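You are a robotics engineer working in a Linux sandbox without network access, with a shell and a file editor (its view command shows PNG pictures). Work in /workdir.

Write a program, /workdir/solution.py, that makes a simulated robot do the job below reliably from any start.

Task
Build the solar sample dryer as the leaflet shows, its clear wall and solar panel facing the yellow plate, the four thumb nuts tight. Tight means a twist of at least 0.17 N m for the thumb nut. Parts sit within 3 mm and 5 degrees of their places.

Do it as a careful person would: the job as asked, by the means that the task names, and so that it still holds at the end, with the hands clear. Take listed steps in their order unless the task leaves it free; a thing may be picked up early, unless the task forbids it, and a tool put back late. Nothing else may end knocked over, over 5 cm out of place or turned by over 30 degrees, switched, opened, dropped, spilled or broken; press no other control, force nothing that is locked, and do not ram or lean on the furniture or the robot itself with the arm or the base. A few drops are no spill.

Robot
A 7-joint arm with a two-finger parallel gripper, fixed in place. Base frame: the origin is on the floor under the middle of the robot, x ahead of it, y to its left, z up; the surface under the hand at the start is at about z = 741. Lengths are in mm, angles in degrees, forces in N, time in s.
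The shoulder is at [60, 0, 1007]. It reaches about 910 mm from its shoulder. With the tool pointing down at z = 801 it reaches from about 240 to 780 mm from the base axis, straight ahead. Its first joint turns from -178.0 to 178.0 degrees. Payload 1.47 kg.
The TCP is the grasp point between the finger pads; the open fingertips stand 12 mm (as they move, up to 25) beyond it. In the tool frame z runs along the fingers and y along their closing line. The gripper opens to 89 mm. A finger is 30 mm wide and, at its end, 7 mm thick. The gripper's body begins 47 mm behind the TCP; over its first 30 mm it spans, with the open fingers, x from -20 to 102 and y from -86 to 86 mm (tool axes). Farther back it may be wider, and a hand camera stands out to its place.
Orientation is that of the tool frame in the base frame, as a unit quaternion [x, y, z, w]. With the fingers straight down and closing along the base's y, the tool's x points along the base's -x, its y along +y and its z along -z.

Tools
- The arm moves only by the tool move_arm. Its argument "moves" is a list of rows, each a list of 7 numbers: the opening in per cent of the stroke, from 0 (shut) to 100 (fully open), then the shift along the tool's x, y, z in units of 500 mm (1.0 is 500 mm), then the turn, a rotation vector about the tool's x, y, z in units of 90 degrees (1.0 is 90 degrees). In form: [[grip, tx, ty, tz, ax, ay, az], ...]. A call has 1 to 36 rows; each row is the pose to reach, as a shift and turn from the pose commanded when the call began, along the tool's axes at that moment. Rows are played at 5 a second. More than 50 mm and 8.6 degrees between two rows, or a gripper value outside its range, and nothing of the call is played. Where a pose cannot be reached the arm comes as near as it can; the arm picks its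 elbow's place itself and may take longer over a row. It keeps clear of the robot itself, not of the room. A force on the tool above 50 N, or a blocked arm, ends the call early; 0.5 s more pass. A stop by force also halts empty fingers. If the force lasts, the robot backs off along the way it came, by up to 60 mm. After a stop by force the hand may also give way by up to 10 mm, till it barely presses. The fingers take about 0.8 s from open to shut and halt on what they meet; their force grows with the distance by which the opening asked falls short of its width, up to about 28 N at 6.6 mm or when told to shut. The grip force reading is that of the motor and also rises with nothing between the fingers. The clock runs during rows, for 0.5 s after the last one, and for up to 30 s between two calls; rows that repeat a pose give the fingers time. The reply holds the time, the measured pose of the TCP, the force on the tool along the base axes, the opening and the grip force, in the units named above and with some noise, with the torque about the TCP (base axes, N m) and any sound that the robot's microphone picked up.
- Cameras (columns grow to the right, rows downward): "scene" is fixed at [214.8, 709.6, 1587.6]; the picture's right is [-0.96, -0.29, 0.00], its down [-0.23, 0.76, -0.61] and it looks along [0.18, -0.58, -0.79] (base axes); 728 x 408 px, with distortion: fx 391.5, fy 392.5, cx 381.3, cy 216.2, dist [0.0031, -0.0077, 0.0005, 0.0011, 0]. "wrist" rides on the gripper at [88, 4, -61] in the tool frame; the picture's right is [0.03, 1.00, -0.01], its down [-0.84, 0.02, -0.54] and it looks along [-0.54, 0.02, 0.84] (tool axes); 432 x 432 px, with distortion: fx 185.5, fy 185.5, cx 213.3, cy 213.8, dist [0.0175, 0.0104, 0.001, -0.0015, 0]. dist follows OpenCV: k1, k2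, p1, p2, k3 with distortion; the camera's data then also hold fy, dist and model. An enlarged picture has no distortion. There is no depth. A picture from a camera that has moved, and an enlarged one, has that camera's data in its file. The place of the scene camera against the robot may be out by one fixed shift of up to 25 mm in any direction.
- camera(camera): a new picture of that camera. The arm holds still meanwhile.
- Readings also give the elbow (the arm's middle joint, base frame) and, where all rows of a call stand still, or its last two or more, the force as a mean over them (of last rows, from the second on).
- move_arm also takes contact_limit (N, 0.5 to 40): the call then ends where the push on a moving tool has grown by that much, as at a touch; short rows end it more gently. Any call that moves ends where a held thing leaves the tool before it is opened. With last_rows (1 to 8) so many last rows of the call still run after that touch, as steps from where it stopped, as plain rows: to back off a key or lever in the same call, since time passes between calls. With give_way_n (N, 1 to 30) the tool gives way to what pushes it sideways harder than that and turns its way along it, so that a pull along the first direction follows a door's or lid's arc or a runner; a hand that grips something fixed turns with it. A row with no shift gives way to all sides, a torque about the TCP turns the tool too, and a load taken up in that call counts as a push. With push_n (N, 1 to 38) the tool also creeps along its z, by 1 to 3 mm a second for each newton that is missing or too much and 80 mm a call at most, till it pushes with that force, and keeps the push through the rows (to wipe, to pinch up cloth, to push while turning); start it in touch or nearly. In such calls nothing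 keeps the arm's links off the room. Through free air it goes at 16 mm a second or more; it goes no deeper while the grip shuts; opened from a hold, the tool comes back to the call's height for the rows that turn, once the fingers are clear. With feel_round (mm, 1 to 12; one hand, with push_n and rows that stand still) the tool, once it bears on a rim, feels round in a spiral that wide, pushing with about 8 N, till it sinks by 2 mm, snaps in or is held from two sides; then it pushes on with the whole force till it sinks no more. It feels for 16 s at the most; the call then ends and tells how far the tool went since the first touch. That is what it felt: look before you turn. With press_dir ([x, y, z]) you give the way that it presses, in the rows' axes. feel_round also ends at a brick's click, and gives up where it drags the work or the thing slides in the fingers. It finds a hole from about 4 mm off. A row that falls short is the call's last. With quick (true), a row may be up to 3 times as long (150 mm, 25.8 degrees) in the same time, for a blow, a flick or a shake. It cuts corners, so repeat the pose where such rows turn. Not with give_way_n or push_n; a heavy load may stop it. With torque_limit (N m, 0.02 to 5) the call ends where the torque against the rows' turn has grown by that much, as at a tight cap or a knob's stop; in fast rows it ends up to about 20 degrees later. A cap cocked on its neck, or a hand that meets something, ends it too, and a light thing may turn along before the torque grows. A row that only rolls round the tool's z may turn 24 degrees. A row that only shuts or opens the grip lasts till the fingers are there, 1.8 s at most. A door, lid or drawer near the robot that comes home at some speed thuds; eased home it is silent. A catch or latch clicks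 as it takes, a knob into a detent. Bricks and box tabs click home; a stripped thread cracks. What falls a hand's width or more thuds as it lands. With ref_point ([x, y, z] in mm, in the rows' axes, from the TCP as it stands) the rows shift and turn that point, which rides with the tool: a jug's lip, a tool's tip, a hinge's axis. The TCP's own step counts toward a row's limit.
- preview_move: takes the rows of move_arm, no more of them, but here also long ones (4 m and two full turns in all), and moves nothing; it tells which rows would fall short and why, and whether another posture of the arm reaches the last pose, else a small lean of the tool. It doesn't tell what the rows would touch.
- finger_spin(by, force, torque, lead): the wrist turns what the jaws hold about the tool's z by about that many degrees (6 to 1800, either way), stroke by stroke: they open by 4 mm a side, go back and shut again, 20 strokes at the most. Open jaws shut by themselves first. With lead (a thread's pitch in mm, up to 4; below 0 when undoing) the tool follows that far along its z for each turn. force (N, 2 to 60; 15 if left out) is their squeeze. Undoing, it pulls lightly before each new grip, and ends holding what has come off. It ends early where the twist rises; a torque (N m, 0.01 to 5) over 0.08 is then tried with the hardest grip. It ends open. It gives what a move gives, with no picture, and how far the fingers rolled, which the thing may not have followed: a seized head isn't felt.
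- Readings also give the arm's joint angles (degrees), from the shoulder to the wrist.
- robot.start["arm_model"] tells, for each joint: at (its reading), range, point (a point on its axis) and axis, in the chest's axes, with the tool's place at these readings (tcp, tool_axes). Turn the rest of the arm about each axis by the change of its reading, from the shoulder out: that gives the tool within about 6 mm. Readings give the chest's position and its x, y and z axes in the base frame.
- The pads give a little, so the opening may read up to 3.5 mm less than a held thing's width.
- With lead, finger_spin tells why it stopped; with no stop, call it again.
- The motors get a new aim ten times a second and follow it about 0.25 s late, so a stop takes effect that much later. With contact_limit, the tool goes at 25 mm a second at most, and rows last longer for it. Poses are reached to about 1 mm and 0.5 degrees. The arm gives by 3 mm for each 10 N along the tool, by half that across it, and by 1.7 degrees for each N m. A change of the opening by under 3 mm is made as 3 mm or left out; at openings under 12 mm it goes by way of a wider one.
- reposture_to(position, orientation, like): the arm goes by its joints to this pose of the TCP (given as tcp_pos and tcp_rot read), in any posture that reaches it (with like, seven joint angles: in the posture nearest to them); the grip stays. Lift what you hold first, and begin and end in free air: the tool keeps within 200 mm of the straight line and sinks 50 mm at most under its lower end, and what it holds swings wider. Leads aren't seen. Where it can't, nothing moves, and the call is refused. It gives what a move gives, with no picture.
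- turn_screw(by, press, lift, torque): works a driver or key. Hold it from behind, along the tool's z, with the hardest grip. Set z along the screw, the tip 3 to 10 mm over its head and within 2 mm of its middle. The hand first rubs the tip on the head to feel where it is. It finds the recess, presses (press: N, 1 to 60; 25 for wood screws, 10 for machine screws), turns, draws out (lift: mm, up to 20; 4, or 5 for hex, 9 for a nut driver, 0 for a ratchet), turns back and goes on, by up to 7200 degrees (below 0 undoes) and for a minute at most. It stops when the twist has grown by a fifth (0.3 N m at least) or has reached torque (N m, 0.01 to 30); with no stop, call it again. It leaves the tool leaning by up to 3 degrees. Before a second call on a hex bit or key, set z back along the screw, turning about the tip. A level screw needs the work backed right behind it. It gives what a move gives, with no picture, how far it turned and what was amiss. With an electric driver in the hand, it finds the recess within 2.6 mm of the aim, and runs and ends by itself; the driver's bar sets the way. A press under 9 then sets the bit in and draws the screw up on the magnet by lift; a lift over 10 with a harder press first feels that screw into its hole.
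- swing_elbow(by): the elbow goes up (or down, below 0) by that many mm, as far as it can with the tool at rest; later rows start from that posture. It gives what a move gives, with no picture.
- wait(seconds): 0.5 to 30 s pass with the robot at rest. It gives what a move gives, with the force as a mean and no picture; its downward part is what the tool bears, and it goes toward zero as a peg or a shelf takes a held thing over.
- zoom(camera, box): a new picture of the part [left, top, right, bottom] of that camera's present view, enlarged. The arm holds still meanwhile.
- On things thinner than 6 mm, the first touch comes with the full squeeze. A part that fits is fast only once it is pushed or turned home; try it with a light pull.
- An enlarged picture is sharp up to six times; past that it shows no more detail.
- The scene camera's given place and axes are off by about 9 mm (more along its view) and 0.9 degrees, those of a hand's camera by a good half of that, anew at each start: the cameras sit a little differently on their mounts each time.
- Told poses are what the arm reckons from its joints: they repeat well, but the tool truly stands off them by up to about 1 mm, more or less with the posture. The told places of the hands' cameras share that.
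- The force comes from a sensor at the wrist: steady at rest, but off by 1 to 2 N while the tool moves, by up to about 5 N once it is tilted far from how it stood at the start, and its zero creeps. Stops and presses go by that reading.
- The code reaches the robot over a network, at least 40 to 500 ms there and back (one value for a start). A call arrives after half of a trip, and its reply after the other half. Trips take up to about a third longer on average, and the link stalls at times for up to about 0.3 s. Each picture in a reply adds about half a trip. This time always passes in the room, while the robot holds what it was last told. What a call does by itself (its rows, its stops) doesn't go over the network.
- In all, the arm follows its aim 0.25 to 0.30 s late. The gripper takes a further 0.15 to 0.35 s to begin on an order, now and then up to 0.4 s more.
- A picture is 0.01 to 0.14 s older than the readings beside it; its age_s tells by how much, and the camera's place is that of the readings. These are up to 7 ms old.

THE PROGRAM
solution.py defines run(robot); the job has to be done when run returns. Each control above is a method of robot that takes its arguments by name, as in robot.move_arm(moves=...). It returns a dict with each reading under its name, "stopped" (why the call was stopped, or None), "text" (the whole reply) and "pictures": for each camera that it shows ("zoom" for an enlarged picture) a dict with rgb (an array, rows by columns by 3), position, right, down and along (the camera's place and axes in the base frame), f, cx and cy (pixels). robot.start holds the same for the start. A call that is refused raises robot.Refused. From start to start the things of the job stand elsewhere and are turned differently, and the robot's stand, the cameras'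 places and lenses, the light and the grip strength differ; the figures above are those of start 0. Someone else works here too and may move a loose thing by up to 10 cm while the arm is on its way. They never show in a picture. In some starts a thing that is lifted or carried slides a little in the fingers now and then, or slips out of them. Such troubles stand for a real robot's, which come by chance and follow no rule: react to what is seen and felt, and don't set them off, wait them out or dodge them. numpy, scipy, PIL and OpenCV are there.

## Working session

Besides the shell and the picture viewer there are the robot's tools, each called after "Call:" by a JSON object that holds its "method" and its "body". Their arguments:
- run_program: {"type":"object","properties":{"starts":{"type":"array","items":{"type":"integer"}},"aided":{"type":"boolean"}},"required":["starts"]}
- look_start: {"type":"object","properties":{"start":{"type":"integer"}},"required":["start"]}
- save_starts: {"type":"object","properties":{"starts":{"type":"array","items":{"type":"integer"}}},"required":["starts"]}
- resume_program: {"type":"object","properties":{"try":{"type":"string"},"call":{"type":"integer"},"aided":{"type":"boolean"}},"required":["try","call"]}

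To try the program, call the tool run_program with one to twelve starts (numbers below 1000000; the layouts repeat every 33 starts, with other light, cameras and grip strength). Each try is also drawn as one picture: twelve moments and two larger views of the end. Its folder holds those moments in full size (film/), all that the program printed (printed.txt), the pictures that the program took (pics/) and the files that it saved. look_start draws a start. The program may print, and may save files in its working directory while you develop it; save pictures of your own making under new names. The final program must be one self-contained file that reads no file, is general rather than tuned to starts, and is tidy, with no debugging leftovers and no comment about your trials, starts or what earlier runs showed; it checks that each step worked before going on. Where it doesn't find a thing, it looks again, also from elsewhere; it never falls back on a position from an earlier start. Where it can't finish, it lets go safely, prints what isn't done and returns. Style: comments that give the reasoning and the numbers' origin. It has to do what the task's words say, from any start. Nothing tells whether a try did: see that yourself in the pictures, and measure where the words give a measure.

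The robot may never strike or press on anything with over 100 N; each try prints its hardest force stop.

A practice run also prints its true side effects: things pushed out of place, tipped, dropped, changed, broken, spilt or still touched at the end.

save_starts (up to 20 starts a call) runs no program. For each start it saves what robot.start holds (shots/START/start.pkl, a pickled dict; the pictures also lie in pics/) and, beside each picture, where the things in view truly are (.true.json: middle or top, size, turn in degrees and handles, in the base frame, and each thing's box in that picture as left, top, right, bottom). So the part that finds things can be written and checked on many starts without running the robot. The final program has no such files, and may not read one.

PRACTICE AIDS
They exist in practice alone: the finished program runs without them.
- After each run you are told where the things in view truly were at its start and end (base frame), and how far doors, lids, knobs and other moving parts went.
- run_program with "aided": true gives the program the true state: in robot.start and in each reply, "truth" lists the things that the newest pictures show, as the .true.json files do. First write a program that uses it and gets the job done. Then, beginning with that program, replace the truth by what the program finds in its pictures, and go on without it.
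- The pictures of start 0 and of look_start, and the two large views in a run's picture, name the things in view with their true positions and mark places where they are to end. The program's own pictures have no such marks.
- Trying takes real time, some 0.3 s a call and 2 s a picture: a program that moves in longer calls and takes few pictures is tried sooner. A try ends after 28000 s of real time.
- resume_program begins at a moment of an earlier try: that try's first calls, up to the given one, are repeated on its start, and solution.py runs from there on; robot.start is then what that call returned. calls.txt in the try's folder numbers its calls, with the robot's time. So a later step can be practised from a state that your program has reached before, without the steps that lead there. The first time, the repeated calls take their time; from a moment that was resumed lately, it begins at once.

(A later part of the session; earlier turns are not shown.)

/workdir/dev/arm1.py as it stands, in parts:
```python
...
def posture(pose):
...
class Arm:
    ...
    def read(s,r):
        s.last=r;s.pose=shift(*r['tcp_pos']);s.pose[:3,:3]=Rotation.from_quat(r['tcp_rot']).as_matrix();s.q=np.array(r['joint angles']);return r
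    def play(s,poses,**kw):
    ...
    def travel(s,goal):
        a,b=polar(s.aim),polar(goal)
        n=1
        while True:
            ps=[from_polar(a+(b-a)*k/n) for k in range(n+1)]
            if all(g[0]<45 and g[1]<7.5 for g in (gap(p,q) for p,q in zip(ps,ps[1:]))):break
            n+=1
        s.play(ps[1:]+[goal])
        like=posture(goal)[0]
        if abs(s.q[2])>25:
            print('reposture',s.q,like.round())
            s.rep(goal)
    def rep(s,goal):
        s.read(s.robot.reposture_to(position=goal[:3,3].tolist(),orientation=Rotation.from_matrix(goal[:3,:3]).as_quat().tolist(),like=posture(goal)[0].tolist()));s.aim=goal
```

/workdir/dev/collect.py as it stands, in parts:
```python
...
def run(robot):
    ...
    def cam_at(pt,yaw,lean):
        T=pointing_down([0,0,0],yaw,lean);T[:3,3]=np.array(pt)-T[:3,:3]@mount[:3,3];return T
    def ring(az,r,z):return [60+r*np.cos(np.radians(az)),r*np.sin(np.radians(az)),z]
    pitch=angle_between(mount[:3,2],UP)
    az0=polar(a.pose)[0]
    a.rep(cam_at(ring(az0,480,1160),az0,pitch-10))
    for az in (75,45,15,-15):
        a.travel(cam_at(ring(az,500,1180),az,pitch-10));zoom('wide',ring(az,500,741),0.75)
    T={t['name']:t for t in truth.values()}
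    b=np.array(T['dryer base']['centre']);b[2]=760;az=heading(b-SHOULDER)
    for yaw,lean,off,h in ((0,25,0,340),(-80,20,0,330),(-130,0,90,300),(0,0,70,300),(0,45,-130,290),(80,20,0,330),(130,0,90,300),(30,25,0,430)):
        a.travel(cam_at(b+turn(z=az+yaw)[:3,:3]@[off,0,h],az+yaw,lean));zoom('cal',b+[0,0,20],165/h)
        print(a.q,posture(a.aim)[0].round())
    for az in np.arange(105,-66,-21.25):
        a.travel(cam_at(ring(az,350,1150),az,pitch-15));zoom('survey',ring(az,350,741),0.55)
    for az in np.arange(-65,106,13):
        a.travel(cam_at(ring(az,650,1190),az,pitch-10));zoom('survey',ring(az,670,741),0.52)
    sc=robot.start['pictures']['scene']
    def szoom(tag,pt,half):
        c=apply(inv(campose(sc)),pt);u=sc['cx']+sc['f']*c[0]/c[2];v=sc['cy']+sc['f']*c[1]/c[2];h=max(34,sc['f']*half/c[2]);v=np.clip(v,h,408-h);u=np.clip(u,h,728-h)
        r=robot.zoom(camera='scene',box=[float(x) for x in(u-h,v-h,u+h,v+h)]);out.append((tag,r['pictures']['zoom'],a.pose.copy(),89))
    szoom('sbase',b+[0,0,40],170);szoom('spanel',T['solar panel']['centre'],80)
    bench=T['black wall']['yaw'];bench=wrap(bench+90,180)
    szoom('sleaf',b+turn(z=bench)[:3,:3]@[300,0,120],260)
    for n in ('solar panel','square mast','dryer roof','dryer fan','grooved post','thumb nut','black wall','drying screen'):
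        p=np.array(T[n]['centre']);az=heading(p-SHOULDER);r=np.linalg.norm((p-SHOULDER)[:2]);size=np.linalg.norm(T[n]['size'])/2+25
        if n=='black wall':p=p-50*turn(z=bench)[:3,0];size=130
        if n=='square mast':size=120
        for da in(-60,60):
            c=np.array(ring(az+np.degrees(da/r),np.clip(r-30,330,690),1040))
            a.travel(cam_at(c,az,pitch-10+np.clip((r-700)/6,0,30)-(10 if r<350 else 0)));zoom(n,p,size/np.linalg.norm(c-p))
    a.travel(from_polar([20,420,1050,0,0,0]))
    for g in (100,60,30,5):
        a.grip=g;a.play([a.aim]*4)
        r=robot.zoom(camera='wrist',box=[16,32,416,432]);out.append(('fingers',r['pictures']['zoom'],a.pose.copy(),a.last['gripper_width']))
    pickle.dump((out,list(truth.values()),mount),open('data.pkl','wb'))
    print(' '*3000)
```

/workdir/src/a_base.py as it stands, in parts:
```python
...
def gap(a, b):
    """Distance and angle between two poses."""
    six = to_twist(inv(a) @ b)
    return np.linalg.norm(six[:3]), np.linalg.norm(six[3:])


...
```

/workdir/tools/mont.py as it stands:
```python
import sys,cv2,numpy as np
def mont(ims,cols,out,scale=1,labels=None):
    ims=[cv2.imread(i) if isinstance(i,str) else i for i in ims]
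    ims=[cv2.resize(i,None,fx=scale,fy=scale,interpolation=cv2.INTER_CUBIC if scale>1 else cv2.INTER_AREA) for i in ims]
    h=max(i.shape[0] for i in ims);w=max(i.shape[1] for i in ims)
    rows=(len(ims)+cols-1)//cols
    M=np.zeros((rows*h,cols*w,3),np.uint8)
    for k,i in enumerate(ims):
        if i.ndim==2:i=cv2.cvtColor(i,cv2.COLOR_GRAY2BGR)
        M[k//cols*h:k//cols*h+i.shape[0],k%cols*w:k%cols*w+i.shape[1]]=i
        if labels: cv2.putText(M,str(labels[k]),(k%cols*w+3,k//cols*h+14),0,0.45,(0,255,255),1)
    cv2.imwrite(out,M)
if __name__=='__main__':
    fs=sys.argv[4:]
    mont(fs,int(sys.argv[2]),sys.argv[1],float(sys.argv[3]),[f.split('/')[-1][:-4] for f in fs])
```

Call:
{"method": "run_program", "body": {"starts": [0,8], "aided": true}}

```text
start 0: the program crashed; ended at 28 s after 21 calls; force stops 0; side effects: none; picture: runs/005_start0/film.png
truly, at the start (base frame, mm): dryer base middle [445.0, -73.0, 804.0], turned -90.0 degrees; grooved post middle [285.0, -177.0, 787.0], turned 171.0 degrees; grooved post middle [433.0, -547.0, 787.0], turned 27.0 degrees; grooved post middle [508.0, -237.0, 787.0], turned 141.0 degrees; grooved post middle [293.0, -122.0, 787.0], turned -175.0 degrees; louvred wall middle [505.0, 177.0, 788.0], turned -95.0 degrees; louvred wall middle [539.0, 174.0, 788.0], turned -95.0 degrees; clear wall middle [574.0, 171.0, 788.0], turned -95.0 degrees; black wall middle [609.0, 168.0, 788.0], turned -95.0 degrees; drying screen middle [366.0, 176.0, 760.0], turned -103.0 degrees; drying screen middle [455.0, 451.0, 760.0], turned -126.0 degrees; dryer roof middle [340.0, -344.0, 754.0], turned 179.0 degrees; dryer fan middle [600.0, -71.0, 755.0], turned -162.0 degrees; square mast middle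 [389.0, -485.0, 783.0], turned -95.0 degrees; solar panel middle [517.0, -453.0, 763.0], turned -174.0 degrees; thumb nut middle [457.0, 137.0, 748.0], turned 68.0 degrees
truly, at the end (base frame, mm): dryer base middle [445.0, -73.0, 804.0], turned -90.0 degrees; grooved post middle [285.0, -177.0, 787.0], turned 171.0 degrees; grooved post middle [433.0, -547.0, 787.0], turned 27.0 degrees; grooved post middle [508.0, -237.0, 787.0], turned 141.0 degrees; grooved post middle [293.0, -122.0, 787.0], turned -175.0 degrees; louvred wall middle [505.0, 177.0, 788.0], turned -95.0 degrees; louvred wall middle [539.0, 174.0, 788.0], turned -95.0 degrees; clear wall middle [574.0, 171.0, 788.0], turned -95.0 degrees; black wall middle [609.0, 168.0, 788.0], turned -95.0 degrees; drying screen middle [366.0, 176.0, 760.0], turned -103.0 degrees; drying screen middle [455.0, 451.0, 760.0], turned -126.0 degrees; dryer roof middle [340.0, -344.0, 754.0], turned 179.0 degrees; dryer fan middle [600.0, -71.0, 755.0], turned -162.0 degrees; square mast middle [389.0, -485.0, 783.0], turned -95.0 degrees; solar panel middle [517.0, -453.0, 763.0], turned -174.0 degrees; thumb nut middle [457.0, 137.0, 748.0], turned 68.0 degrees
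[ -0.6 -48.9  -8.5 158.1 -10.6  45.9   8.8] [-10. -48.   0. 158.  -0.  45.   1.]
reposture [-21.2 -17.2  27.6 128.5 -13.   69.3 100.9] [  9. -15.   0. 128. -21.  72. 108.]
[  8.7 -14.8   0.7 127.8 -20.7  71.6 107.6] [  9. -15.   0. 128. -21.  72. 108.]
[ -1.8 -15.8  -8.6 128.   -2.4  67.7 131.7] [-11. -16.   0. 128.   0.  68. 130.]
[ 16.3 -21.8 -23.1 131.6  -9.2  68.7   8.9] [-10. -20.   0. 132.  -0.  68.   1.]
STOP time: 28.3
tcp_pos: [323.4, -45.8, 953.3]
tcp_rot: [0.946, -0.087, 0.312, 0.028]
contact_force: [0.4, -0.3, -0.4]
ft_torque: [0.04, -0.04, 0.01]
gripper_width: 88.8
grip_force: 0.1
joint angles: [18.8, -95.3, -33.8, 181.1, -53.1, 63.0, 33.8]
elbow: [-211.0, -122.9, 1024.0]
out of reach, approached as far as the arm can: row 6 (row 6: joint 4 at its end (1 is at the shoulder); short by 6.0 mm and 2.0 degrees)
joints allow a turn about the tool's z of: [140.0, -220.0]
chest position: [0.1, -0.1, 1007.0]
chest axes: [[1.0, 0.0, 0.0], [0.0, 1.0, 0.0001], [0.0, -0.0001, 1.0]]
reposture [ 18.8 -95.3 -33.8 181.1 -53.1  63.   33.8] [-69. -91.   0. 188.  14.  41.  32.]
Traceback (most recent call last):
  File "solution.py", line 167, in run
    a.travel(cam_at(b+turn(z=az+yaw)[:3,:3]@[off,0,h],az+yaw,lean));zoom('cal',b+[0,0,20],165/h)
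    ~~~~~~~~^^^^^^^^^^^^^^^^^^^^^^^^^^^^^^^^^^^^^^^^^^^^^^^^^^^^^^^
  File "solution.py", line 142, in travel
    s.rep(goal)
    ~~~~~^^^^^^
  File "solution.py", line 144, in rep
    s.read(s.robot.reposture_to(position=goal[:3,3].tolist(),orientation=Rotation.from_matrix(goal[:3,:3]).as_quat().tolist(),like=posture(goal)[0].tolist()));s.aim=goal
           ~~~~~~~~~~~~~~~~~~~~^^^^^^^^^^^^^^^^^^^^^^^^^^^^^^^^^^^^^^^^^^^^^^^^^^^^^^^^^^^^^^^^^^^^^^^^^^^^^^^^^^^^^^^^^^^^^^^^^^^^^^^^^^^^^^^^^^^^^^^^^^^^^^
Refused: it found no way there; nothing moved

start 8: the program crashed; ended at 76 s after 45 calls; force stops 0; side effects: none; picture: runs/005_start8/film.png
truly, at the start (base frame, mm): dryer base middle [505.0, 309.0, 808.0], turned -42.0 degrees; grooved post middle [648.0, 341.0, 791.0], turned -28.0 degrees; grooved post middle [432.0, 145.0, 791.0], turned -11.0 degrees; grooved post middle [632.0, 174.0, 791.0], turned -81.0 degrees; grooved post middle [749.0, 24.0, 791.0], turned 170.0 degrees; louvred wall middle [384.0, 520.0, 792.0], turned -57.0 degrees; louvred wall middle [414.0, 540.0, 792.0], turned -57.0 degrees; clear wall middle [444.0, 559.0, 792.0], turned -57.0 degrees; black wall middle [475.0, 578.0, 792.0], turned -57.0 degrees; drying screen middle [295.0, 412.0, 763.0], turned -67.0 degrees; drying screen middle [285.0, 689.0, 763.0], turned -105.0 degrees; dryer roof middle [563.0, 15.0, 757.0], turned -48.0 degrees; dryer fan middle [713.0, 155.0, 758.0], turned -158.0 degrees; square mast middle [699.0, -74.0, 787.0], turned -57.0 degrees; solar panel middle [831.0, -43.0, 763.0], turned -64.0 degrees; thumb nut middle [316.0, 217.0, 751.0], turned -178.0 degrees
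truly, at the end (base frame, mm): dryer base middle [505.0, 309.0, 808.0], turned -42.0 degrees; grooved post middle [648.0, 341.0, 791.0], turned -28.0 degrees; grooved post middle [432.0, 145.0, 791.0], turned -11.0 degrees; grooved post middle [632.0, 174.0, 791.0], turned -81.0 degrees; grooved post middle [749.0, 24.0, 791.0], turned 170.0 degrees; louvred wall middle [384.0, 520.0, 792.0], turned -57.0 degrees; louvred wall middle [414.0, 540.0, 792.0], turned -57.0 degrees; clear wall middle [444.0, 559.0, 792.0], turned -57.0 degrees; black wall middle [475.0, 578.0, 792.0], turned -57.0 degrees; drying screen middle [295.0, 412.0, 763.0], turned -67.0 degrees; drying screen middle [285.0, 689.0, 763.0], turned -105.0 degrees; dryer roof middle [563.0, 15.0, 757.0], turned -48.0 degrees; dryer fan middle [713.0, 155.0, 758.0], turned -158.0 degrees; square mast middle [699.0, -74.0, 787.0], turned -57.0 degrees; solar panel middle [831.0, -43.0, 763.0], turned -64.0 degrees; thumb nut middle [316.0, 217.0, 751.0], turned -178.0 degrees
[ 36.8 -15.   -1.9 135.   -1.   35.1   0.7] [ 35. -15.   0. 135.  -0.  35.   0.]
[ 39.2  12.4  12.3  97.3 -23.7  74.3 103.8] [ 50.  12.   0.  98. -21.  73. 102.]
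[ 30.2  13.2   5.3  94.9  -1.2  72.  131. ] [ 35.  13.   0.  95.   0.  72. 130.]
[ 20.7   8.7  15.3 101.1  -2.5  70.5   2. ] [ 35.   8.   0. 101.  -0.  71.   0.]
[ 35.9 -32.7   4.9 173.4  19.2  -5.8 -13.4] [ 32. -33.   0. 174. 120.   1.   6.]
reposture [  42.6   13.3  -26.2   97.2   26.8   75.3 -105.9] [  19.   12.    0.   98.   21.   73. -102.]
[  19.3   12.     0.2   97.7   20.9   73.2 -101.9] [  19.   12.    0.   98.   21.   73. -102.]
[  27.6   13.2    7.9   95.    -1.8   71.9 -129. ] [  35.   13.    0.   95.    0.   72. -130.]
[ 21.2 -12.9   3.5 116.4  19.6  58.4 -47.7] [ 25. -13.   0. 116.  19.  58. -47.]
reposture [ 57.2 -62.1  26.1 141.9  29.6  85.9 -31.9] [105. -52.   0. 144.  -0.  76.   0.]
reposture [ 31.2 -64.4 -28.1 141.2 -33.   88.9  35.8] [-22. -52.   0. 144.  -0.  76.   0.]
Traceback (most recent call last):
  File "solution.py", line 170, in run
    a.travel(cam_at(ring(az,350,1150),az,pitch-15));zoom('survey',ring(az,350,741),0.55)
    ~~~~~~~~^^^^^^^^^^^^^^^^^^^^^^^^^^^^^^^^^^^^^^^
  File "solution.py", line 142, in travel
    s.rep(goal)
    ~~~~~^^^^^^
  File "solution.py", line 144, in rep
    s.read(s.robot.reposture_to(position=goal[:3,3].tolist(),orientation=Rotation.from_matrix(goal[:3,:3]).as_quat().tolist(),like=posture(goal)[0].tolist()));s.aim=goal
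           ~~~~~~~~~~~~~~~~~~~~^^^^^^^^^^^^^^^^^^^^^^^^^^^^^^^^^^^^^^^^^^^^^^^^^^^^^^^^^^^^^^^^^^^^^^^^^^^^^^^^^^^^^^^^^^^^^^^^^^^^^^^^^^^^^^^^^^^^^^^^^^^^^^
Refused: it found no way there; nothing moved
```

```bash
cd /workdir; python3 - <<'E'
s=open('dev/arm1.py').read()
s=s.replace("""            print('reposture',s.q,like.round())
            s.rep(goal)
""","""            q=s.q;t=s.last['time']
            try:s.read(s.robot.swing_elbow(by=200));s.play([goal])
            except s.robot.Refused as e:print('refused',e)
            print('swing',q,s.q,like.round(),round(s.last['time']-t,1),np.round(gap(goal,s.pose),1))
""")
open('dev/arm1.py','w').write(s)
s=open('dev/collect.py').read()
s=s.replace("(0,45,-130,290)","(0,20,-90,330)").replace("cam_at(ring(az,350,1150),az,pitch-15)","cam_at(ring(az,400,1150),az,-5)")
s=s.replace("        print(a.q,posture(a.aim)[0].round())\n","").replace("np.clip(r-30,330,690)","np.clip(r-30,400,690)").replace("pitch-10+np.clip((r-700)/6,0,30)-(10 if r<350 else 0)","np.interp(r,[400,600,700,860],[-5,20,25,50])")
open('dev/collect.py','w').write(s)
E
cat src/a_base.py dev/arm1.py dev/collect.py > solution.py
```

```text
(no output)
```

Call:
{"method": "run_program", "body": {"starts": [0], "aided": true}}

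```text
start 0: the program ran to its end; ended at 154 s after 153 calls; force stops 0; side effects: none; picture: runs/006_start0/film.png
truly, at the start (base frame, mm): dryer base middle [445.0, -73.0, 804.0], turned -90.0 degrees; grooved post middle [285.0, -177.0, 787.0], turned 171.0 degrees; grooved post middle [433.0, -547.0, 787.0], turned 27.0 degrees; grooved post middle [508.0, -237.0, 787.0], turned 141.0 degrees; grooved post middle [293.0, -122.0, 787.0], turned -175.0 degrees; louvred wall middle [505.0, 177.0, 788.0], turned -95.0 degrees; louvred wall middle [539.0, 174.0, 788.0], turned -95.0 degrees; clear wall middle [574.0, 171.0, 788.0], turned -95.0 degrees; black wall middle [609.0, 168.0, 788.0], turned -95.0 degrees; drying screen middle [366.0, 176.0, 760.0], turned -103.0 degrees; drying screen middle [455.0, 451.0, 760.0], turned -126.0 degrees; dryer roof middle [340.0, -344.0, 754.0], turned 179.0 degrees; dryer fan middle [600.0, -71.0, 755.0], turned -162.0 degrees; square mast middle [389.0, -485.0, 783.0], turned -95.0 degrees; solar panel middle [517.0, -453.0, 763.0], turned -174.0 degrees; thumb nut middle [457.0, 137.0, 748.0], turned 68.0 degrees
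truly, at the end (base frame, mm): dryer base middle [445.0, -73.0, 804.0], turned -90.0 degrees; grooved post middle [285.0, -177.0, 787.0], turned 171.0 degrees; grooved post middle [433.0, -547.0, 787.0], turned 27.0 degrees; grooved post middle [508.0, -237.0, 787.0], turned 141.0 degrees; grooved post middle [293.0, -122.0, 787.0], turned -175.0 degrees; louvred wall middle [505.0, 177.0, 788.0], turned -95.0 degrees; louvred wall middle [539.0, 174.0, 788.0], turned -95.0 degrees; clear wall middle [574.0, 171.0, 788.0], turned -95.0 degrees; black wall middle [609.0, 168.0, 788.0], turned -95.0 degrees; drying screen middle [366.0, 176.0, 760.0], turned -103.0 degrees; drying screen middle [455.0, 451.0, 760.0], turned -126.0 degrees; dryer roof middle [340.0, -344.0, 754.0], turned 179.0 degrees; dryer fan middle [600.0, -71.0, 755.0], turned -162.0 degrees; square mast middle [389.0, -485.0, 783.0], turned -95.0 degrees; solar panel middle [517.0, -453.0, 763.0], turned -174.0 degrees; thumb nut middle [457.0, 137.0, 748.0], turned 68.0 degrees
```

```bash
cd /workdir; R=$(ls -d runs/*_start0|tail -1); ls $R; cut -c1-200 $R/printed.txt | head -30; python3 tools/mont.py v/a.png 10 0.45 $R/pics/*zoom.png
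```

```text
calls.txt
data.pkl
film
film.png
pics
printed.txt
solution.py
swing [-21.1 -17.   27.4 128.2 -12.9  69.5 100.8] [-21.1 -17.   27.4 128.2 -12.9  69.5 100.7] [  9. -15.   0. 128. -21.  72. 108.] 1.6 [0.5 0.1]
swing [ 22.9 -25.  -47.  129.7   2.1  68.2 -91.2] [ 15.9 -22.4 -41.3 129.7   5.7  68.5 -94.3] [ -31.  -16.    0.  129.   21.   72. -108.] 1.8 [0.4 0.2]
swing [  25.6  -20.2  -32.3  128.8  -11.4   68.9 -120.4] [  -2.4  -16.9   -7.7  129.    -2.3   67.8 -128.2] [ -11.  -17.    0.  129.    0.   68. -130.] 2.1 [0.4 0.1]
swing [ 40.2 -44.8  41.2 119.8  25.1 100.5 -30.2] [ 92.2 -29.1   9.8 121.5   4.3  92.3  -4.5] [106. -29.   0. 122.   0.  92.   1.] 2.4 [0.4 0.2]
swing [ 44.4 -35.4 -31.1 120.9 -15.6  95.1  19.6] [ 18.8 -29.7 -14.  121.5  -6.2  92.5   8.2] [ -1. -29.   0. 122.   0.  92.   1.] 2.0 [0.4 0.1]
swing [ -1.9 -34.1 -28.8 120.9 -13.9  94.7  17.4] [ -8.3 -32.4 -24.7 121.1 -11.5  93.9  14.4] [-43. -29.   0. 122.   0.  92.   1.] 1.8 [0.4 0.3]
swing [-18.9 -35.7 -31.2 121.1 -15.9  95.1  20. ] [-44.9 -29.8 -14.  121.5  -6.3  92.6   8.2] [-64. -29.   0. 122.   0.  92.   1.] 2.0 [0.5 0.1]
swing [13.6  5.1 27.1 97.9 -3.3 54.8  2.5] [13.5  5.1 27.1 97.9 -3.2 54.8  2.5] [39.  4.  0. 98. -0. 55.  0.] 1.7 [0.4 0.2]
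swing [20.7  5.2 33.2 98.1 -4.1 54.6  3.1] [20.7  5.2 33.2 98.1 -4.1 54.6  3.2] [52.  4.  0. 98. -0. 55.  0.] 1.6 [0.5 0.3]
swing [28.   5.6 39.4 98.2 -5.1 54.6  3.7] [28.   5.6 39.3 98.2 -5.  54.6  3.6] [65.  4.  0. 98. -0. 55.  0.] 1.6 [0.5 0.1]
swing [35.4  6.1 45.4 98.1 -6.  54.8  4.2] [35.4  6.1 45.4 98.1 -6.  54.8  4.2] [78.  4.  0. 98. -0. 55.  0.] 1.7 [0.5 0.2]
swing [38.5  7.5 56.4 98.1 -8.8 55.   6. ] [38.5  7.5 56.4 98.1 -8.7 55.   6. ] [91.  4.  0. 98. -0. 55.  0.] 1.6 [0.7 0.2]
swing [ 47.    8.5  61.6  98.2 -10.5  55.1   7.2] [ 46.9   8.5  61.6  98.2 -10.4  55.1   7.2] [104.   4.   0.  98.  -0.  55.   0.] 1.6 [1.  0.2]
swing [-36.9  -6.9 -25.4 132.5  -1.   35.5  -6.1] [-36.9  -6.8 -25.4 132.5  -1.1  35.6  -6. ] [-63.  -6.   0. 133.   4.  36.  -9.] 1.6 [1.2 0.2]
swing [ 10.8  -4.4  31.1 130.9   8.1  33.5 -12.7] [ 10.8  -4.5  31.1 130.9   8.1  33.5 -12.7] [ 42.  -4.   0. 131.   4.  33. -10.] 1.6 [0.7 0.2]
swing [ 16.2  -4.8  39.8 130.8   0.9  33.3   6.8] [ 16.2  -4.8  39.7 130.8   0.9  33.3   6.8] [ 56.  -4.   0. 131.  -5.  33.  11.] 1.6 [0.4 0.2]
                                                                                                                                                                                                        
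```

View /workdir/v/a.png

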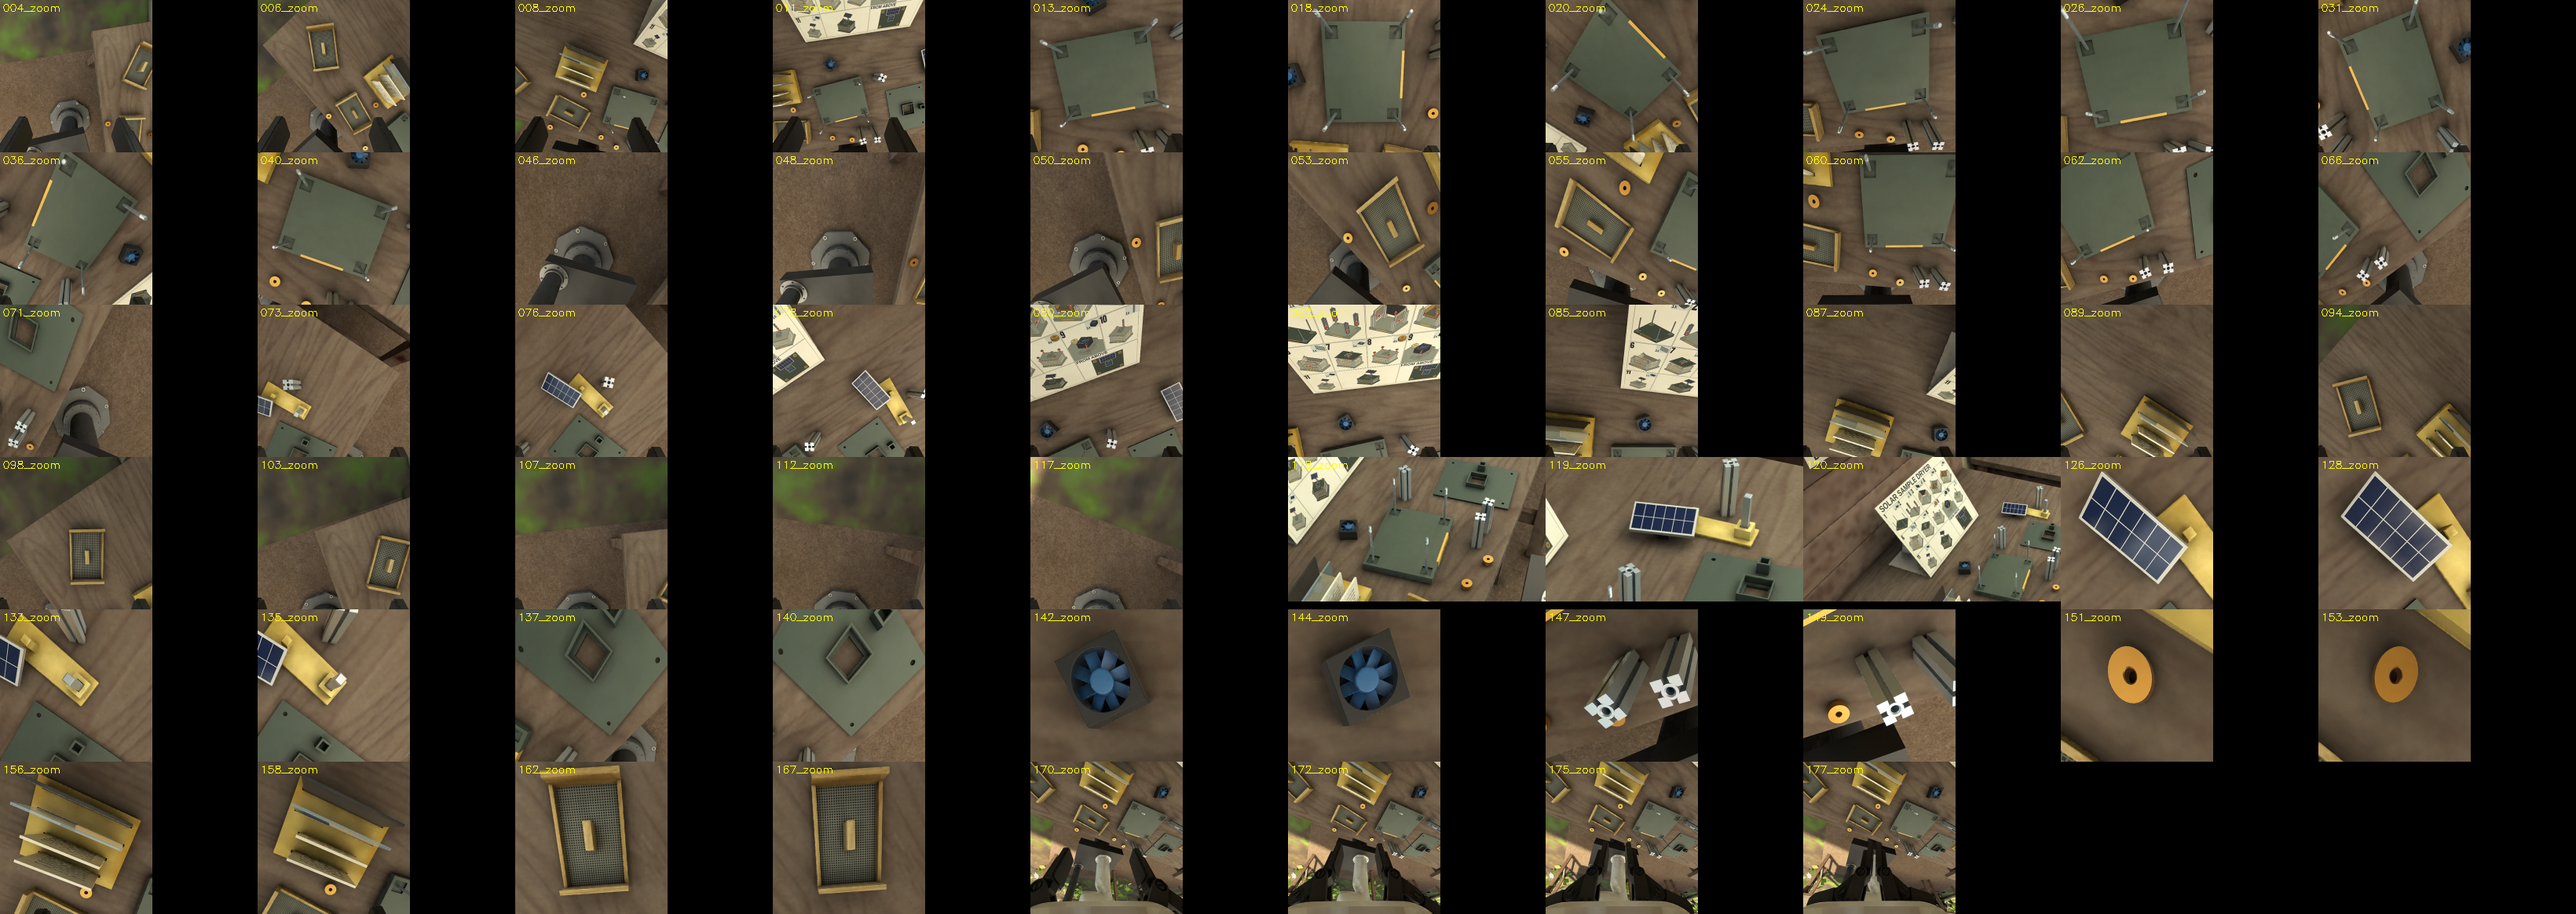

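```bash
cd /workdir; python3 - <<'E'
s=open('dev/arm1.py').read()
s=s.replace("s.read(s.robot.swing_elbow(by=200));s.play([goal])","s.rep(goal);s.play([goal])").replace("abs(s.q[2])>25","abs(s.q[2])>35")
open('dev/arm1.py','w').write(s)
s=open('dev/collect.py').read()
s=s.replace("ring(az,350,741),0.55","ring(az,385,741),0.62").replace("ring(az,670,741),0.52","ring(az,660,741),0.53")
open('dev/collect.py','w').write(s)
E
cat src/a_base.py dev/arm1.py dev/collect.py > solution.py
```

```text
(no output)
```

Call:
{"method": "run_program", "body": {"starts": [1,2,4,6,7,8,10,15,16], "aided": true}}

```text
start 1: the program ran to its end; ended at 159 s after 135 calls; force stops 0; side effects: none; picture: runs/007_start1/film.png
truly, at the start (base frame, mm): dryer base middle [493.0, 299.0, 802.0], turned -45.0 degrees; grooved post middle [380.0, 151.0, 786.0], turned 140.0 degrees; grooved post middle [463.0, 106.0, 786.0], turned -150.0 degrees; grooved post middle [619.0, 199.0, 786.0], turned 27.0 degrees; grooved post middle [420.0, 77.0, 786.0], turned -44.0 degrees; louvred wall middle [354.0, 460.0, 787.0], turned -47.0 degrees; louvred wall middle [379.0, 483.0, 787.0], turned -47.0 degrees; clear wall middle [403.0, 506.0, 787.0], turned -47.0 degrees; black wall middle [428.0, 530.0, 787.0], turned -47.0 degrees; drying screen middle [247.0, 341.0, 759.0], turned -35.0 degrees; drying screen middle [122.0, 504.0, 759.0], turned -136.0 degrees; dryer roof middle [592.0, 1.0, 754.0], turned 138.0 degrees; dryer fan middle [773.0, 186.0, 755.0], turned 40.0 degrees; square mast middle [772.0, -67.0, 782.0], turned -47.0 degrees; solar panel middle [780.0, 72.0, 763.0], turned -92.0 degrees; thumb nut middle [351.0, 380.0, 748.0], turned -112.0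 degrees
truly, at the end (base frame, mm): dryer base middle [493.0, 299.0, 802.0], turned -45.0 degrees; grooved post middle [380.0, 151.0, 786.0], turned 140.0 degrees; grooved post middle [463.0, 106.0, 786.0], turned -150.0 degrees; grooved post middle [619.0, 199.0, 786.0], turned 27.0 degrees; grooved post middle [420.0, 77.0, 786.0], turned -44.0 degrees; louvred wall middle [354.0, 460.0, 787.0], turned -47.0 degrees; louvred wall middle [379.0, 483.0, 787.0], turned -47.0 degrees; clear wall middle [403.0, 506.0, 787.0], turned -47.0 degrees; black wall middle [428.0, 530.0, 787.0], turned -47.0 degrees; drying screen middle [247.0, 341.0, 759.0], turned -35.0 degrees; drying screen middle [122.0, 504.0, 759.0], turned -136.0 degrees; dryer roof middle [592.0, 1.0, 754.0], turned 138.0 degrees; dryer fan middle [773.0, 186.0, 755.0], turned 40.0 degrees; square mast middle [772.0, -67.0, 782.0], turned -47.0 degrees; solar panel middle [780.0, 72.0, 763.0], turned -92.0 degrees; thumb nut middle [351.0, 380.0, 748.0], turned -112.0 degrees

start 2: the program ran to its end; ended at 169 s after 131 calls; force stops 0; side effects: none; picture: runs/007_start2/film.png
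truly, at the start (base frame, mm): dryer base middle [548.0, 258.0, 814.0], turned 173.0 degrees; grooved post middle [483.0, 122.0, 797.0], turned 79.0 degrees; grooved post middle [300.0, -210.0, 797.0], turned 96.0 degrees; grooved post middle [381.0, 188.0, 797.0], turned -109.0 degrees; grooved post middle [390.0, 126.0, 797.0], turned 17.0 degrees; louvred wall middle [491.0, 470.0, 797.0], turned -94.0 degrees; louvred wall middle [527.0, 467.0, 797.0], turned -94.0 degrees; clear wall middle [563.0, 465.0, 797.0], turned -94.0 degrees; black wall middle [599.0, 463.0, 797.0], turned -94.0 degrees; drying screen middle [346.0, 452.0, 768.0], turned -82.0 degrees; drying screen middle [413.0, 718.0, 768.0], turned 135.0 degrees; dryer roof middle [360.0, -44.0, 762.0], turned 15.0 degrees; dryer fan middle [718.0, -111.0, 763.0], turned 104.0 degrees; square mast middle [390.0, -195.0, 793.0], turned -94.0 degrees; solar panel middle [472.0, -244.0, 772.0], turned -174.0 degrees; thumb nut middle [266.0, 418.0, 756.0], turned -6.0 degrees
truly, at the end (base frame, mm): dryer base middle [548.0, 258.0, 814.0], turned 173.0 degrees; grooved post middle [483.0, 122.0, 797.0], turned 79.0 degrees; grooved post middle [300.0, -210.0, 797.0], turned 96.0 degrees; grooved post middle [381.0, 188.0, 797.0], turned -109.0 degrees; grooved post middle [390.0, 126.0, 797.0], turned 17.0 degrees; louvred wall middle [491.0, 470.0, 797.0], turned -94.0 degrees; louvred wall middle [527.0, 467.0, 797.0], turned -94.0 degrees; clear wall middle [563.0, 465.0, 797.0], turned -94.0 degrees; black wall middle [599.0, 463.0, 797.0], turned -94.0 degrees; drying screen middle [346.0, 452.0, 768.0], turned -82.0 degrees; drying screen middle [413.0, 718.0, 768.0], turned 135.0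 degrees; dryer roof middle [360.0, -44.0, 762.0], turned 15.0 degrees; dryer fan middle [718.0, -111.0, 763.0], turned 104.0 degrees; square mast middle [390.0, -195.0, 793.0], turned -94.0 degrees; solar panel middle [472.0, -244.0, 772.0], turned -174.0 degrees; thumb nut middle [266.0, 418.0, 756.0], turned -6.0 degrees

start 4: the program ran to its end; ended at 154 s after 135 calls; force stops 0; side effects: none; picture: runs/007_start4/film.png
truly, at the start (base frame, mm): dryer base middle [390.0, 460.0, 809.0], turned 33.0 degrees; grooved post middle [738.0, 195.0, 793.0], turned -38.0 degrees; grooved post middle [735.0, -10.0, 793.0], turned -17.0 degrees; grooved post middle [231.0, 251.0, 793.0], turned 62.0 degrees; grooved post middle [578.0, 9.0, 793.0], turned 136.0 degrees; louvred wall middle [212.0, 540.0, 794.0], turned -44.0 degrees; louvred wall middle [235.0, 564.0, 794.0], turned -44.0 degrees; clear wall middle [259.0, 588.0, 794.0], turned -44.0 degrees; black wall middle [282.0, 612.0, 794.0], turned -44.0 degrees; drying screen middle [147.0, 424.0, 767.0], turned -52.0 degrees; drying screen middle [-81.0, 611.0, 767.0], turned 107.0 degrees; dryer roof middle [473.0, 126.0, 761.0], turned -36.0 degrees; dryer fan middle [555.0, 314.0, 762.0], turned 151.0 degrees; square mast middle [661.0, 56.0, 790.0], turned -26.0 degrees; solar panel middle [700.0, 287.0, 770.0], turned 35.0 degrees; thumb nut middle [210.0, 474.0, 756.0], turned 114.0 degrees
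truly, at the end (base frame, mm): dryer base middle [390.0, 460.0, 809.0], turned 33.0 degrees; grooved post middle [738.0, 195.0, 793.0], turned -38.0 degrees; grooved post middle [735.0, -10.0, 793.0], turned -17.0 degrees; grooved post middle [231.0, 251.0, 793.0], turned 62.0 degrees; grooved post middle [578.0, 9.0, 793.0], turned 136.0 degrees; louvred wall middle [212.0, 540.0, 794.0], turned -44.0 degrees; louvred wall middle [235.0, 564.0, 794.0], turned -44.0 degrees; clear wall middle [259.0, 588.0, 794.0], turned -44.0 degrees; black wall middle [282.0, 612.0, 794.0], turned -44.0 degrees; drying screen middle [147.0, 424.0, 767.0], turned -52.0 degrees; drying screen middle [-81.0, 611.0, 767.0], turned 107.0 degrees; dryer roof middle [473.0, 126.0, 761.0], turned -36.0 degrees; dryer fan middle [555.0, 314.0, 762.0], turned 151.0 degrees; square mast middle [661.0, 56.0, 790.0], turned -26.0 degrees; solar panel middle [700.0, 287.0, 770.0], turned 35.0 degrees; thumb nut middle [210.0, 474.0, 756.0], turned 114.0 degrees

start 6: the program ran to its end; ended at 168 s after 137 calls; force stops 0; side effects: none; picture: runs/007_start6/film.png
truly, at the start (base frame, mm): dryer base middle [486.0, 31.0, 807.0], turned -96.0 degrees; grooved post middle [317.0, 136.0, 790.0], turned 104.0 degrees; grooved post middle [375.0, -393.0, 790.0], turned -12.0 degrees; grooved post middle [612.0, 173.0, 790.0], turned -114.0 degrees; grooved post middle [624.0, 7.0, 790.0], turned 40.0 degrees; louvred wall middle [472.0, 310.0, 791.0], turned -87.0 degrees; louvred wall middle [508.0, 312.0, 791.0], turned -87.0 degrees; clear wall middle [543.0, 314.0, 791.0], turned -87.0 degrees; black wall middle [578.0, 315.0, 791.0], turned -87.0 degrees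; drying screen middle [319.0, 318.0, 762.0], turned 14.0 degrees; drying screen middle [397.0, 550.0, 762.0], turned -8.0 degrees; dryer roof middle [426.0, -183.0, 756.0], turned -95.0 degrees; dryer fan middle [712.0, -379.0, 757.0], turned -89.0 degrees; square mast middle [446.0, -361.0, 786.0], turned -87.0 degrees; solar panel middle [607.0, -254.0, 766.0], turned -163.0 degrees; thumb nut middle [428.0, 268.0, 751.0], turned 112.0 degrees
truly, at the end (base frame, mm): dryer base middle [486.0, 31.0, 807.0], turned -96.0 degrees; grooved post middle [317.0, 136.0, 790.0], turned 104.0 degrees; grooved post middle [375.0, -393.0, 790.0], turned -12.0 degrees; grooved post middle [612.0, 173.0, 790.0], turned -114.0 degrees; grooved post middle [624.0, 7.0, 790.0], turned 40.0 degrees; louvred wall middle [472.0, 310.0, 791.0], turned -87.0 degrees; louvred wall middle [508.0, 312.0, 791.0], turned -87.0 degrees; clear wall middle [543.0, 314.0, 791.0], turned -87.0 degrees; black wall middle [578.0, 315.0, 791.0], turned -87.0 degrees; drying screen middle [319.0, 318.0, 762.0], turned 14.0 degrees; drying screen middle [397.0, 550.0, 762.0], turned -8.0 degrees; dryer roof middle [426.0, -183.0, 756.0], turned -95.0 degrees; dryer fan middle [712.0, -379.0, 757.0], turned -89.0 degrees; square mast middle [446.0, -361.0, 786.0], turned -87.0 degrees; solar panel middle [607.0, -254.0, 766.0], turned -163.0 degrees; thumb nut middle [428.0, 268.0, 751.0], turned 112.0 degrees

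start 7: the program ran to its end; ended at 169 s after 136 calls; force stops 0; side effects: none; picture: runs/007_start7/film.png
truly, at the start (base frame, mm): dryer base middle [551.0, 398.0, 806.0], turned -116.0 degrees; grooved post middle [428.0, 185.0, 790.0], turned 53.0 degrees; grooved post middle [693.0, -10.0, 790.0], turned -128.0 degrees; grooved post middle [709.0, 285.0, 790.0], turned 57.0 degrees; grooved post middle [871.0, 11.0, 790.0], turned 32.0 degrees; louvred wall middle [316.0, 569.0, 790.0], turned -44.0 degrees; louvred wall middle [340.0, 594.0, 790.0], turned -44.0 degrees; clear wall middle [363.0, 618.0, 790.0], turned -44.0 degrees; black wall middle [387.0, 642.0, 790.0], turned -44.0 degrees; drying screen middle [213.0, 494.0, 763.0], turned 106.0 degrees; drying screen middle [186.0, 717.0, 763.0], turned 80.0 degrees; dryer roof middle [594.0, 126.0, 757.0], turned -59.0 degrees; dryer fan middle [734.0, 183.0, 758.0], turned 151.0 degrees; square mast middle [755.0, 60.0, 786.0], turned -44.0 degrees; solar panel middle [880.0, 199.0, 766.0], turned -116.0 degrees; thumb nut middle [396.0, 425.0, 752.0], turned -113.0 degrees
truly, at the end (base frame, mm): dryer base middle [551.0, 398.0, 806.0], turned -116.0 degrees; grooved post middle [428.0, 185.0, 790.0], turned 53.0 degrees; grooved post middle [693.0, -10.0, 790.0], turned -128.0 degrees; grooved post middle [709.0, 285.0, 790.0], turned 57.0 degrees; grooved post middle [871.0, 11.0, 790.0], turned 32.0 degrees; louvred wall middle [316.0, 569.0, 790.0], turned -44.0 degrees; louvred wall middle [340.0, 594.0, 790.0], turned -44.0 degrees; clear wall middle [363.0, 618.0, 790.0], turned -44.0 degrees; black wall middle [387.0, 642.0, 790.0], turned -44.0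 degrees; drying screen middle [213.0, 494.0, 763.0], turned 106.0 degrees; drying screen middle [186.0, 717.0, 763.0], turned 80.0 degrees; dryer roof middle [594.0, 126.0, 757.0], turned -59.0 degrees; dryer fan middle [734.0, 183.0, 758.0], turned 151.0 degrees; square mast middle [755.0, 60.0, 786.0], turned -44.0 degrees; solar panel middle [880.0, 199.0, 766.0], turned -116.0 degrees; thumb nut middle [396.0, 425.0, 752.0], turned -113.0 degrees

start 8: the program ran to its end; ended at 200 s after 131 calls; force stops 0; side effects: none; picture: runs/007_start8/film.png
truly, at the start (base frame, mm): dryer base middle [505.0, 309.0, 808.0], turned -42.0 degrees; grooved post middle [648.0, 341.0, 791.0], turned -28.0 degrees; grooved post middle [432.0, 145.0, 791.0], turned -11.0 degrees; grooved post middle [632.0, 174.0, 791.0], turned -81.0 degrees; grooved post middle [749.0, 24.0, 791.0], turned 170.0 degrees; louvred wall middle [384.0, 520.0, 792.0], turned -57.0 degrees; louvred wall middle [414.0, 540.0, 792.0], turned -57.0 degrees; clear wall middle [444.0, 559.0, 792.0], turned -57.0 degrees; black wall middle [475.0, 578.0, 792.0], turned -57.0 degrees; drying screen middle [295.0, 412.0, 763.0], turned -67.0 degrees; drying screen middle [285.0, 689.0, 763.0], turned -105.0 degrees; dryer roof middle [563.0, 15.0, 757.0], turned -48.0 degrees; dryer fan middle [713.0, 155.0, 758.0], turned -158.0 degrees; square mast middle [699.0, -74.0, 787.0], turned -57.0 degrees; solar panel middle [831.0, -43.0, 763.0], turned -64.0 degrees; thumb nut middle [316.0, 217.0, 751.0], turned -178.0 degrees
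truly, at the end (base frame, mm): dryer base middle [505.0, 309.0, 808.0], turned -42.0 degrees; grooved post middle [648.0, 341.0, 791.0], turned -28.0 degrees; grooved post middle [432.0, 145.0, 791.0], turned -11.0 degrees; grooved post middle [632.0, 174.0, 791.0], turned -81.0 degrees; grooved post middle [749.0, 24.0, 791.0], turned 170.0 degrees; louvred wall middle [384.0, 520.0, 792.0], turned -57.0 degrees; louvred wall middle [414.0, 540.0, 792.0], turned -57.0 degrees; clear wall middle [444.0, 559.0, 792.0], turned -57.0 degrees; black wall middle [475.0, 578.0, 792.0], turned -57.0 degrees; drying screen middle [295.0, 412.0, 763.0], turned -67.0 degrees; drying screen middle [285.0, 689.0, 763.0], turned -105.0 degrees; dryer roof middle [563.0, 15.0, 757.0], turned -48.0 degrees; dryer fan middle [713.0, 155.0, 758.0], turned -158.0 degrees; square mast middle [699.0, -74.0, 787.0], turned -57.0 degrees; solar panel middle [831.0, -43.0, 763.0], turned -64.0 degrees; thumb nut middle [316.0, 217.0, 751.0], turned -178.0 degrees

start 10: the program ran to its end; ended at 173 s after 142 calls; force stops 0; side effects: none; picture: runs/007_start10/film.png
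truly, at the start (base frame, mm): dryer base middle [528.0, -204.0, 791.0], turned 173.0 degrees; grooved post middle [354.0, -190.0, 775.0], turned -61.0 degrees; grooved post middle [575.0, -344.0, 775.0], turned 84.0 degrees; grooved post middle [678.0, -376.0, 775.0], turned -86.0 degrees; grooved post middle [308.0, -297.0, 775.0], turned 99.0 degrees; louvred wall middle [510.0, 92.0, 776.0], turned -90.0 degrees; louvred wall middle [543.0, 92.0, 776.0], turned -90.0 degrees; clear wall middle [610.0, 92.0, 776.0], turned -90.0 degrees; black wall middle [576.0, 92.0, 776.0], turned -90.0 degrees; drying screen middle [331.0, 69.0, 749.0], turned 98.0 degrees; drying screen middle [383.0, 324.0, 749.0], turned 23.0 degrees; dryer roof middle [406.0, -404.0, 743.0], turned 68.0 degrees; dryer fan middle [573.0, -496.0, 744.0], turned 117.0 degrees; square mast middle [453.0, -578.0, 772.0], turned -90.0 degrees; solar panel middle [390.0, -640.0, 752.0], turned 9.0 degrees; thumb nut middle [320.0, -153.0, 738.0], turned 90.0 degrees
truly, at the end (base frame, mm): dryer base middle [528.0, -204.0, 791.0], turned 173.0 degrees; grooved post middle [354.0, -190.0, 775.0], turned -61.0 degrees; grooved post middle [575.0, -344.0, 775.0], turned 84.0 degrees; grooved post middle [678.0, -376.0, 775.0], turned -86.0 degrees; grooved post middle [308.0, -297.0, 775.0], turned 99.0 degrees; louvred wall middle [510.0, 92.0, 776.0], turned -90.0 degrees; louvred wall middle [543.0, 92.0, 776.0], turned -90.0 degrees; clear wall middle [610.0, 92.0, 776.0], turned -90.0 degrees; black wall middle [576.0, 92.0, 776.0], turned -90.0 degrees; drying screen middle [331.0, 69.0, 749.0], turned 98.0 degrees; drying screen middle [383.0, 324.0, 749.0], turned 23.0 degrees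; dryer roof middle [406.0, -404.0, 743.0], turned 68.0 degrees; dryer fan middle [573.0, -496.0, 744.0], turned 117.0 degrees; square mast middle [453.0, -578.0, 772.0], turned -90.0 degrees; solar panel middle [390.0, -640.0, 752.0], turned 9.0 degrees; thumb nut middle [320.0, -153.0, 738.0], turned 90.0 degrees

start 15: the program ran to its end; ended at 181 s after 136 calls; force stops 0; side effects: none; picture: runs/007_start15/film.png
truly, at the start (base frame, mm): dryer base middle [564.0, 227.0, 806.0], turned -66.0 degrees; grooved post middle [871.0, 101.0, 789.0], turned -165.0 degrees; grooved post middle [476.0, -40.0, 789.0], turned 124.0 degrees; grooved post middle [755.0, 177.0, 789.0], turned 81.0 degrees; grooved post middle [625.0, -216.0, 789.0], turned -28.0 degrees; louvred wall middle [414.0, 430.0, 790.0], turned -54.0 degrees; louvred wall middle [443.0, 450.0, 790.0], turned -54.0 degrees; clear wall middle [471.0, 470.0, 790.0], turned -54.0 degrees; black wall middle [499.0, 491.0, 790.0], turned -54.0 degrees; drying screen middle [324.0, 310.0, 762.0], turned -24.0 degrees; drying screen middle [272.0, 630.0, 762.0], turned 135.0 degrees; dryer roof middle [629.0, -66.0, 756.0], turned -35.0 degrees; dryer fan middle [799.0, 70.0, 757.0], turned 57.0 degrees; square mast middle [759.0, -147.0, 785.0], turned -54.0 degrees; solar panel middle [895.0, -172.0, 765.0], turned 12.0 degrees; thumb nut middle [427.0, 87.0, 750.0], turned 40.0 degrees
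truly, at the end (base frame, mm): dryer base middle [564.0, 227.0, 806.0], turned -66.0 degrees; grooved post middle [871.0, 101.0, 789.0], turned -165.0 degrees; grooved post middle [476.0, -40.0, 789.0], turned 124.0 degrees; grooved post middle [755.0, 177.0, 789.0], turned 81.0 degrees; grooved post middle [625.0, -216.0, 789.0], turned -28.0 degrees; louvred wall middle [414.0, 430.0, 790.0], turned -54.0 degrees; louvred wall middle [443.0, 450.0, 790.0], turned -54.0 degrees; clear wall middle [471.0, 470.0, 790.0], turned -54.0 degrees; black wall middle [499.0, 491.0, 790.0], turned -54.0 degrees; drying screen middle [324.0, 310.0, 762.0], turned -24.0 degrees; drying screen middle [272.0, 630.0, 762.0], turned 135.0 degrees; dryer roof middle [629.0, -66.0, 756.0], turned -35.0 degrees; dryer fan middle [799.0, 70.0, 757.0], turned 57.0 degrees; square mast middle [759.0, -147.0, 785.0], turned -54.0 degrees; solar panel middle [895.0, -172.0, 765.0], turned 12.0 degrees; thumb nut middle [427.0, 87.0, 750.0], turned 40.0 degrees

start 16: the program ran to its end; ended at 187 s after 129 calls; force stops 0; side effects: none; picture: runs/007_start16/film.png
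truly, at the start (base frame, mm): dryer base middle [283.0, 469.0, 801.0], turned -36.0 degrees; grooved post middle [391.0, 541.0, 785.0], turned -127.0 degrees; grooved post middle [539.0, 159.0, 785.0], turned 173.0 degrees; grooved post middle [106.0, 371.0, 785.0], turned 116.0 degrees; grooved post middle [730.0, 265.0, 785.0], turned -103.0 degrees; louvred wall middle [72.0, 633.0, 786.0], turned -33.0 degrees; louvred wall middle [91.0, 662.0, 786.0], turned -33.0 degrees; clear wall middle [109.0, 690.0, 786.0], turned -33.0 degrees; black wall middle [128.0, 718.0, 786.0], turned -33.0 degrees; drying screen middle [37.0, 482.0, 759.0], turned -122.0 degrees; drying screen middle [-112.0, 678.0, 759.0], turned 40.0 degrees; dryer roof middle [430.0, 257.0, 753.0], turned -41.0 degrees; dryer fan middle [681.0, 511.0, 754.0], turned 117.0 degrees; square mast middle [601.0, 219.0, 782.0], turned -33.0 degrees; solar panel middle [689.0, 360.0, 758.0], turned -13.0 degrees; thumb nut middle [188.0, 387.0, 747.0], turned 0.0 degrees
truly, at the end (base frame, mm): dryer base middle [283.0, 469.0, 801.0], turned -36.0 degrees; grooved post middle [391.0, 541.0, 785.0], turned -127.0 degrees; grooved post middle [539.0, 159.0, 785.0], turned 173.0 degrees; grooved post middle [106.0, 371.0, 785.0], turned 116.0 degrees; grooved post middle [730.0, 265.0, 785.0], turned -103.0 degrees; drying screen middle [37.0, 482.0, 759.0], turned -122.0 degrees; dryer roof middle [430.0, 257.0, 753.0], turned -41.0 degrees; dryer fan middle [681.0, 511.0, 754.0], turned 117.0 degrees; square mast middle [601.0, 219.0, 782.0], turned -33.0 degrees; solar panel middle [689.0, 360.0, 758.0], turned -13.0 degrees; thumb nut middle [188.0, 387.0, 747.0], turned 0.0 degrees;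 thumb nut middle [106.0, 414.0, 747.0], turned -64.0 degrees; thumb nut middle [370.0, 628.0, 747.0], turned -147.0 degrees; thumb nut middle [272.0, 321.0, 747.0], turned 53.0 degrees
```

```bash
cd /workdir; mkdir -p data; cp runs/006_start0/data.pkl data/0.pkl; for d in runs/007_*; do cp $d/data.pkl data/${d##*start}.pkl; done; ls data; cat runs/007_*/printed.txt | grep -c swing;  cat runs/007_*/printed.txt | grep "refused\|STOP\|reach" | cut -c1-200; df -h /workdir | tail -1; free -g | head -2
```

```text
0.pkl
1.pkl
10.pkl
15.pkl
16.pkl
2.pkl
4.pkl
6.pkl
7.pkl
8.pkl
58
/dev/vda        252G  2.3G   79G   3% /
               total        used        free      shared  buff/cache   available
Mem:               3           0           2           0           1           3
```

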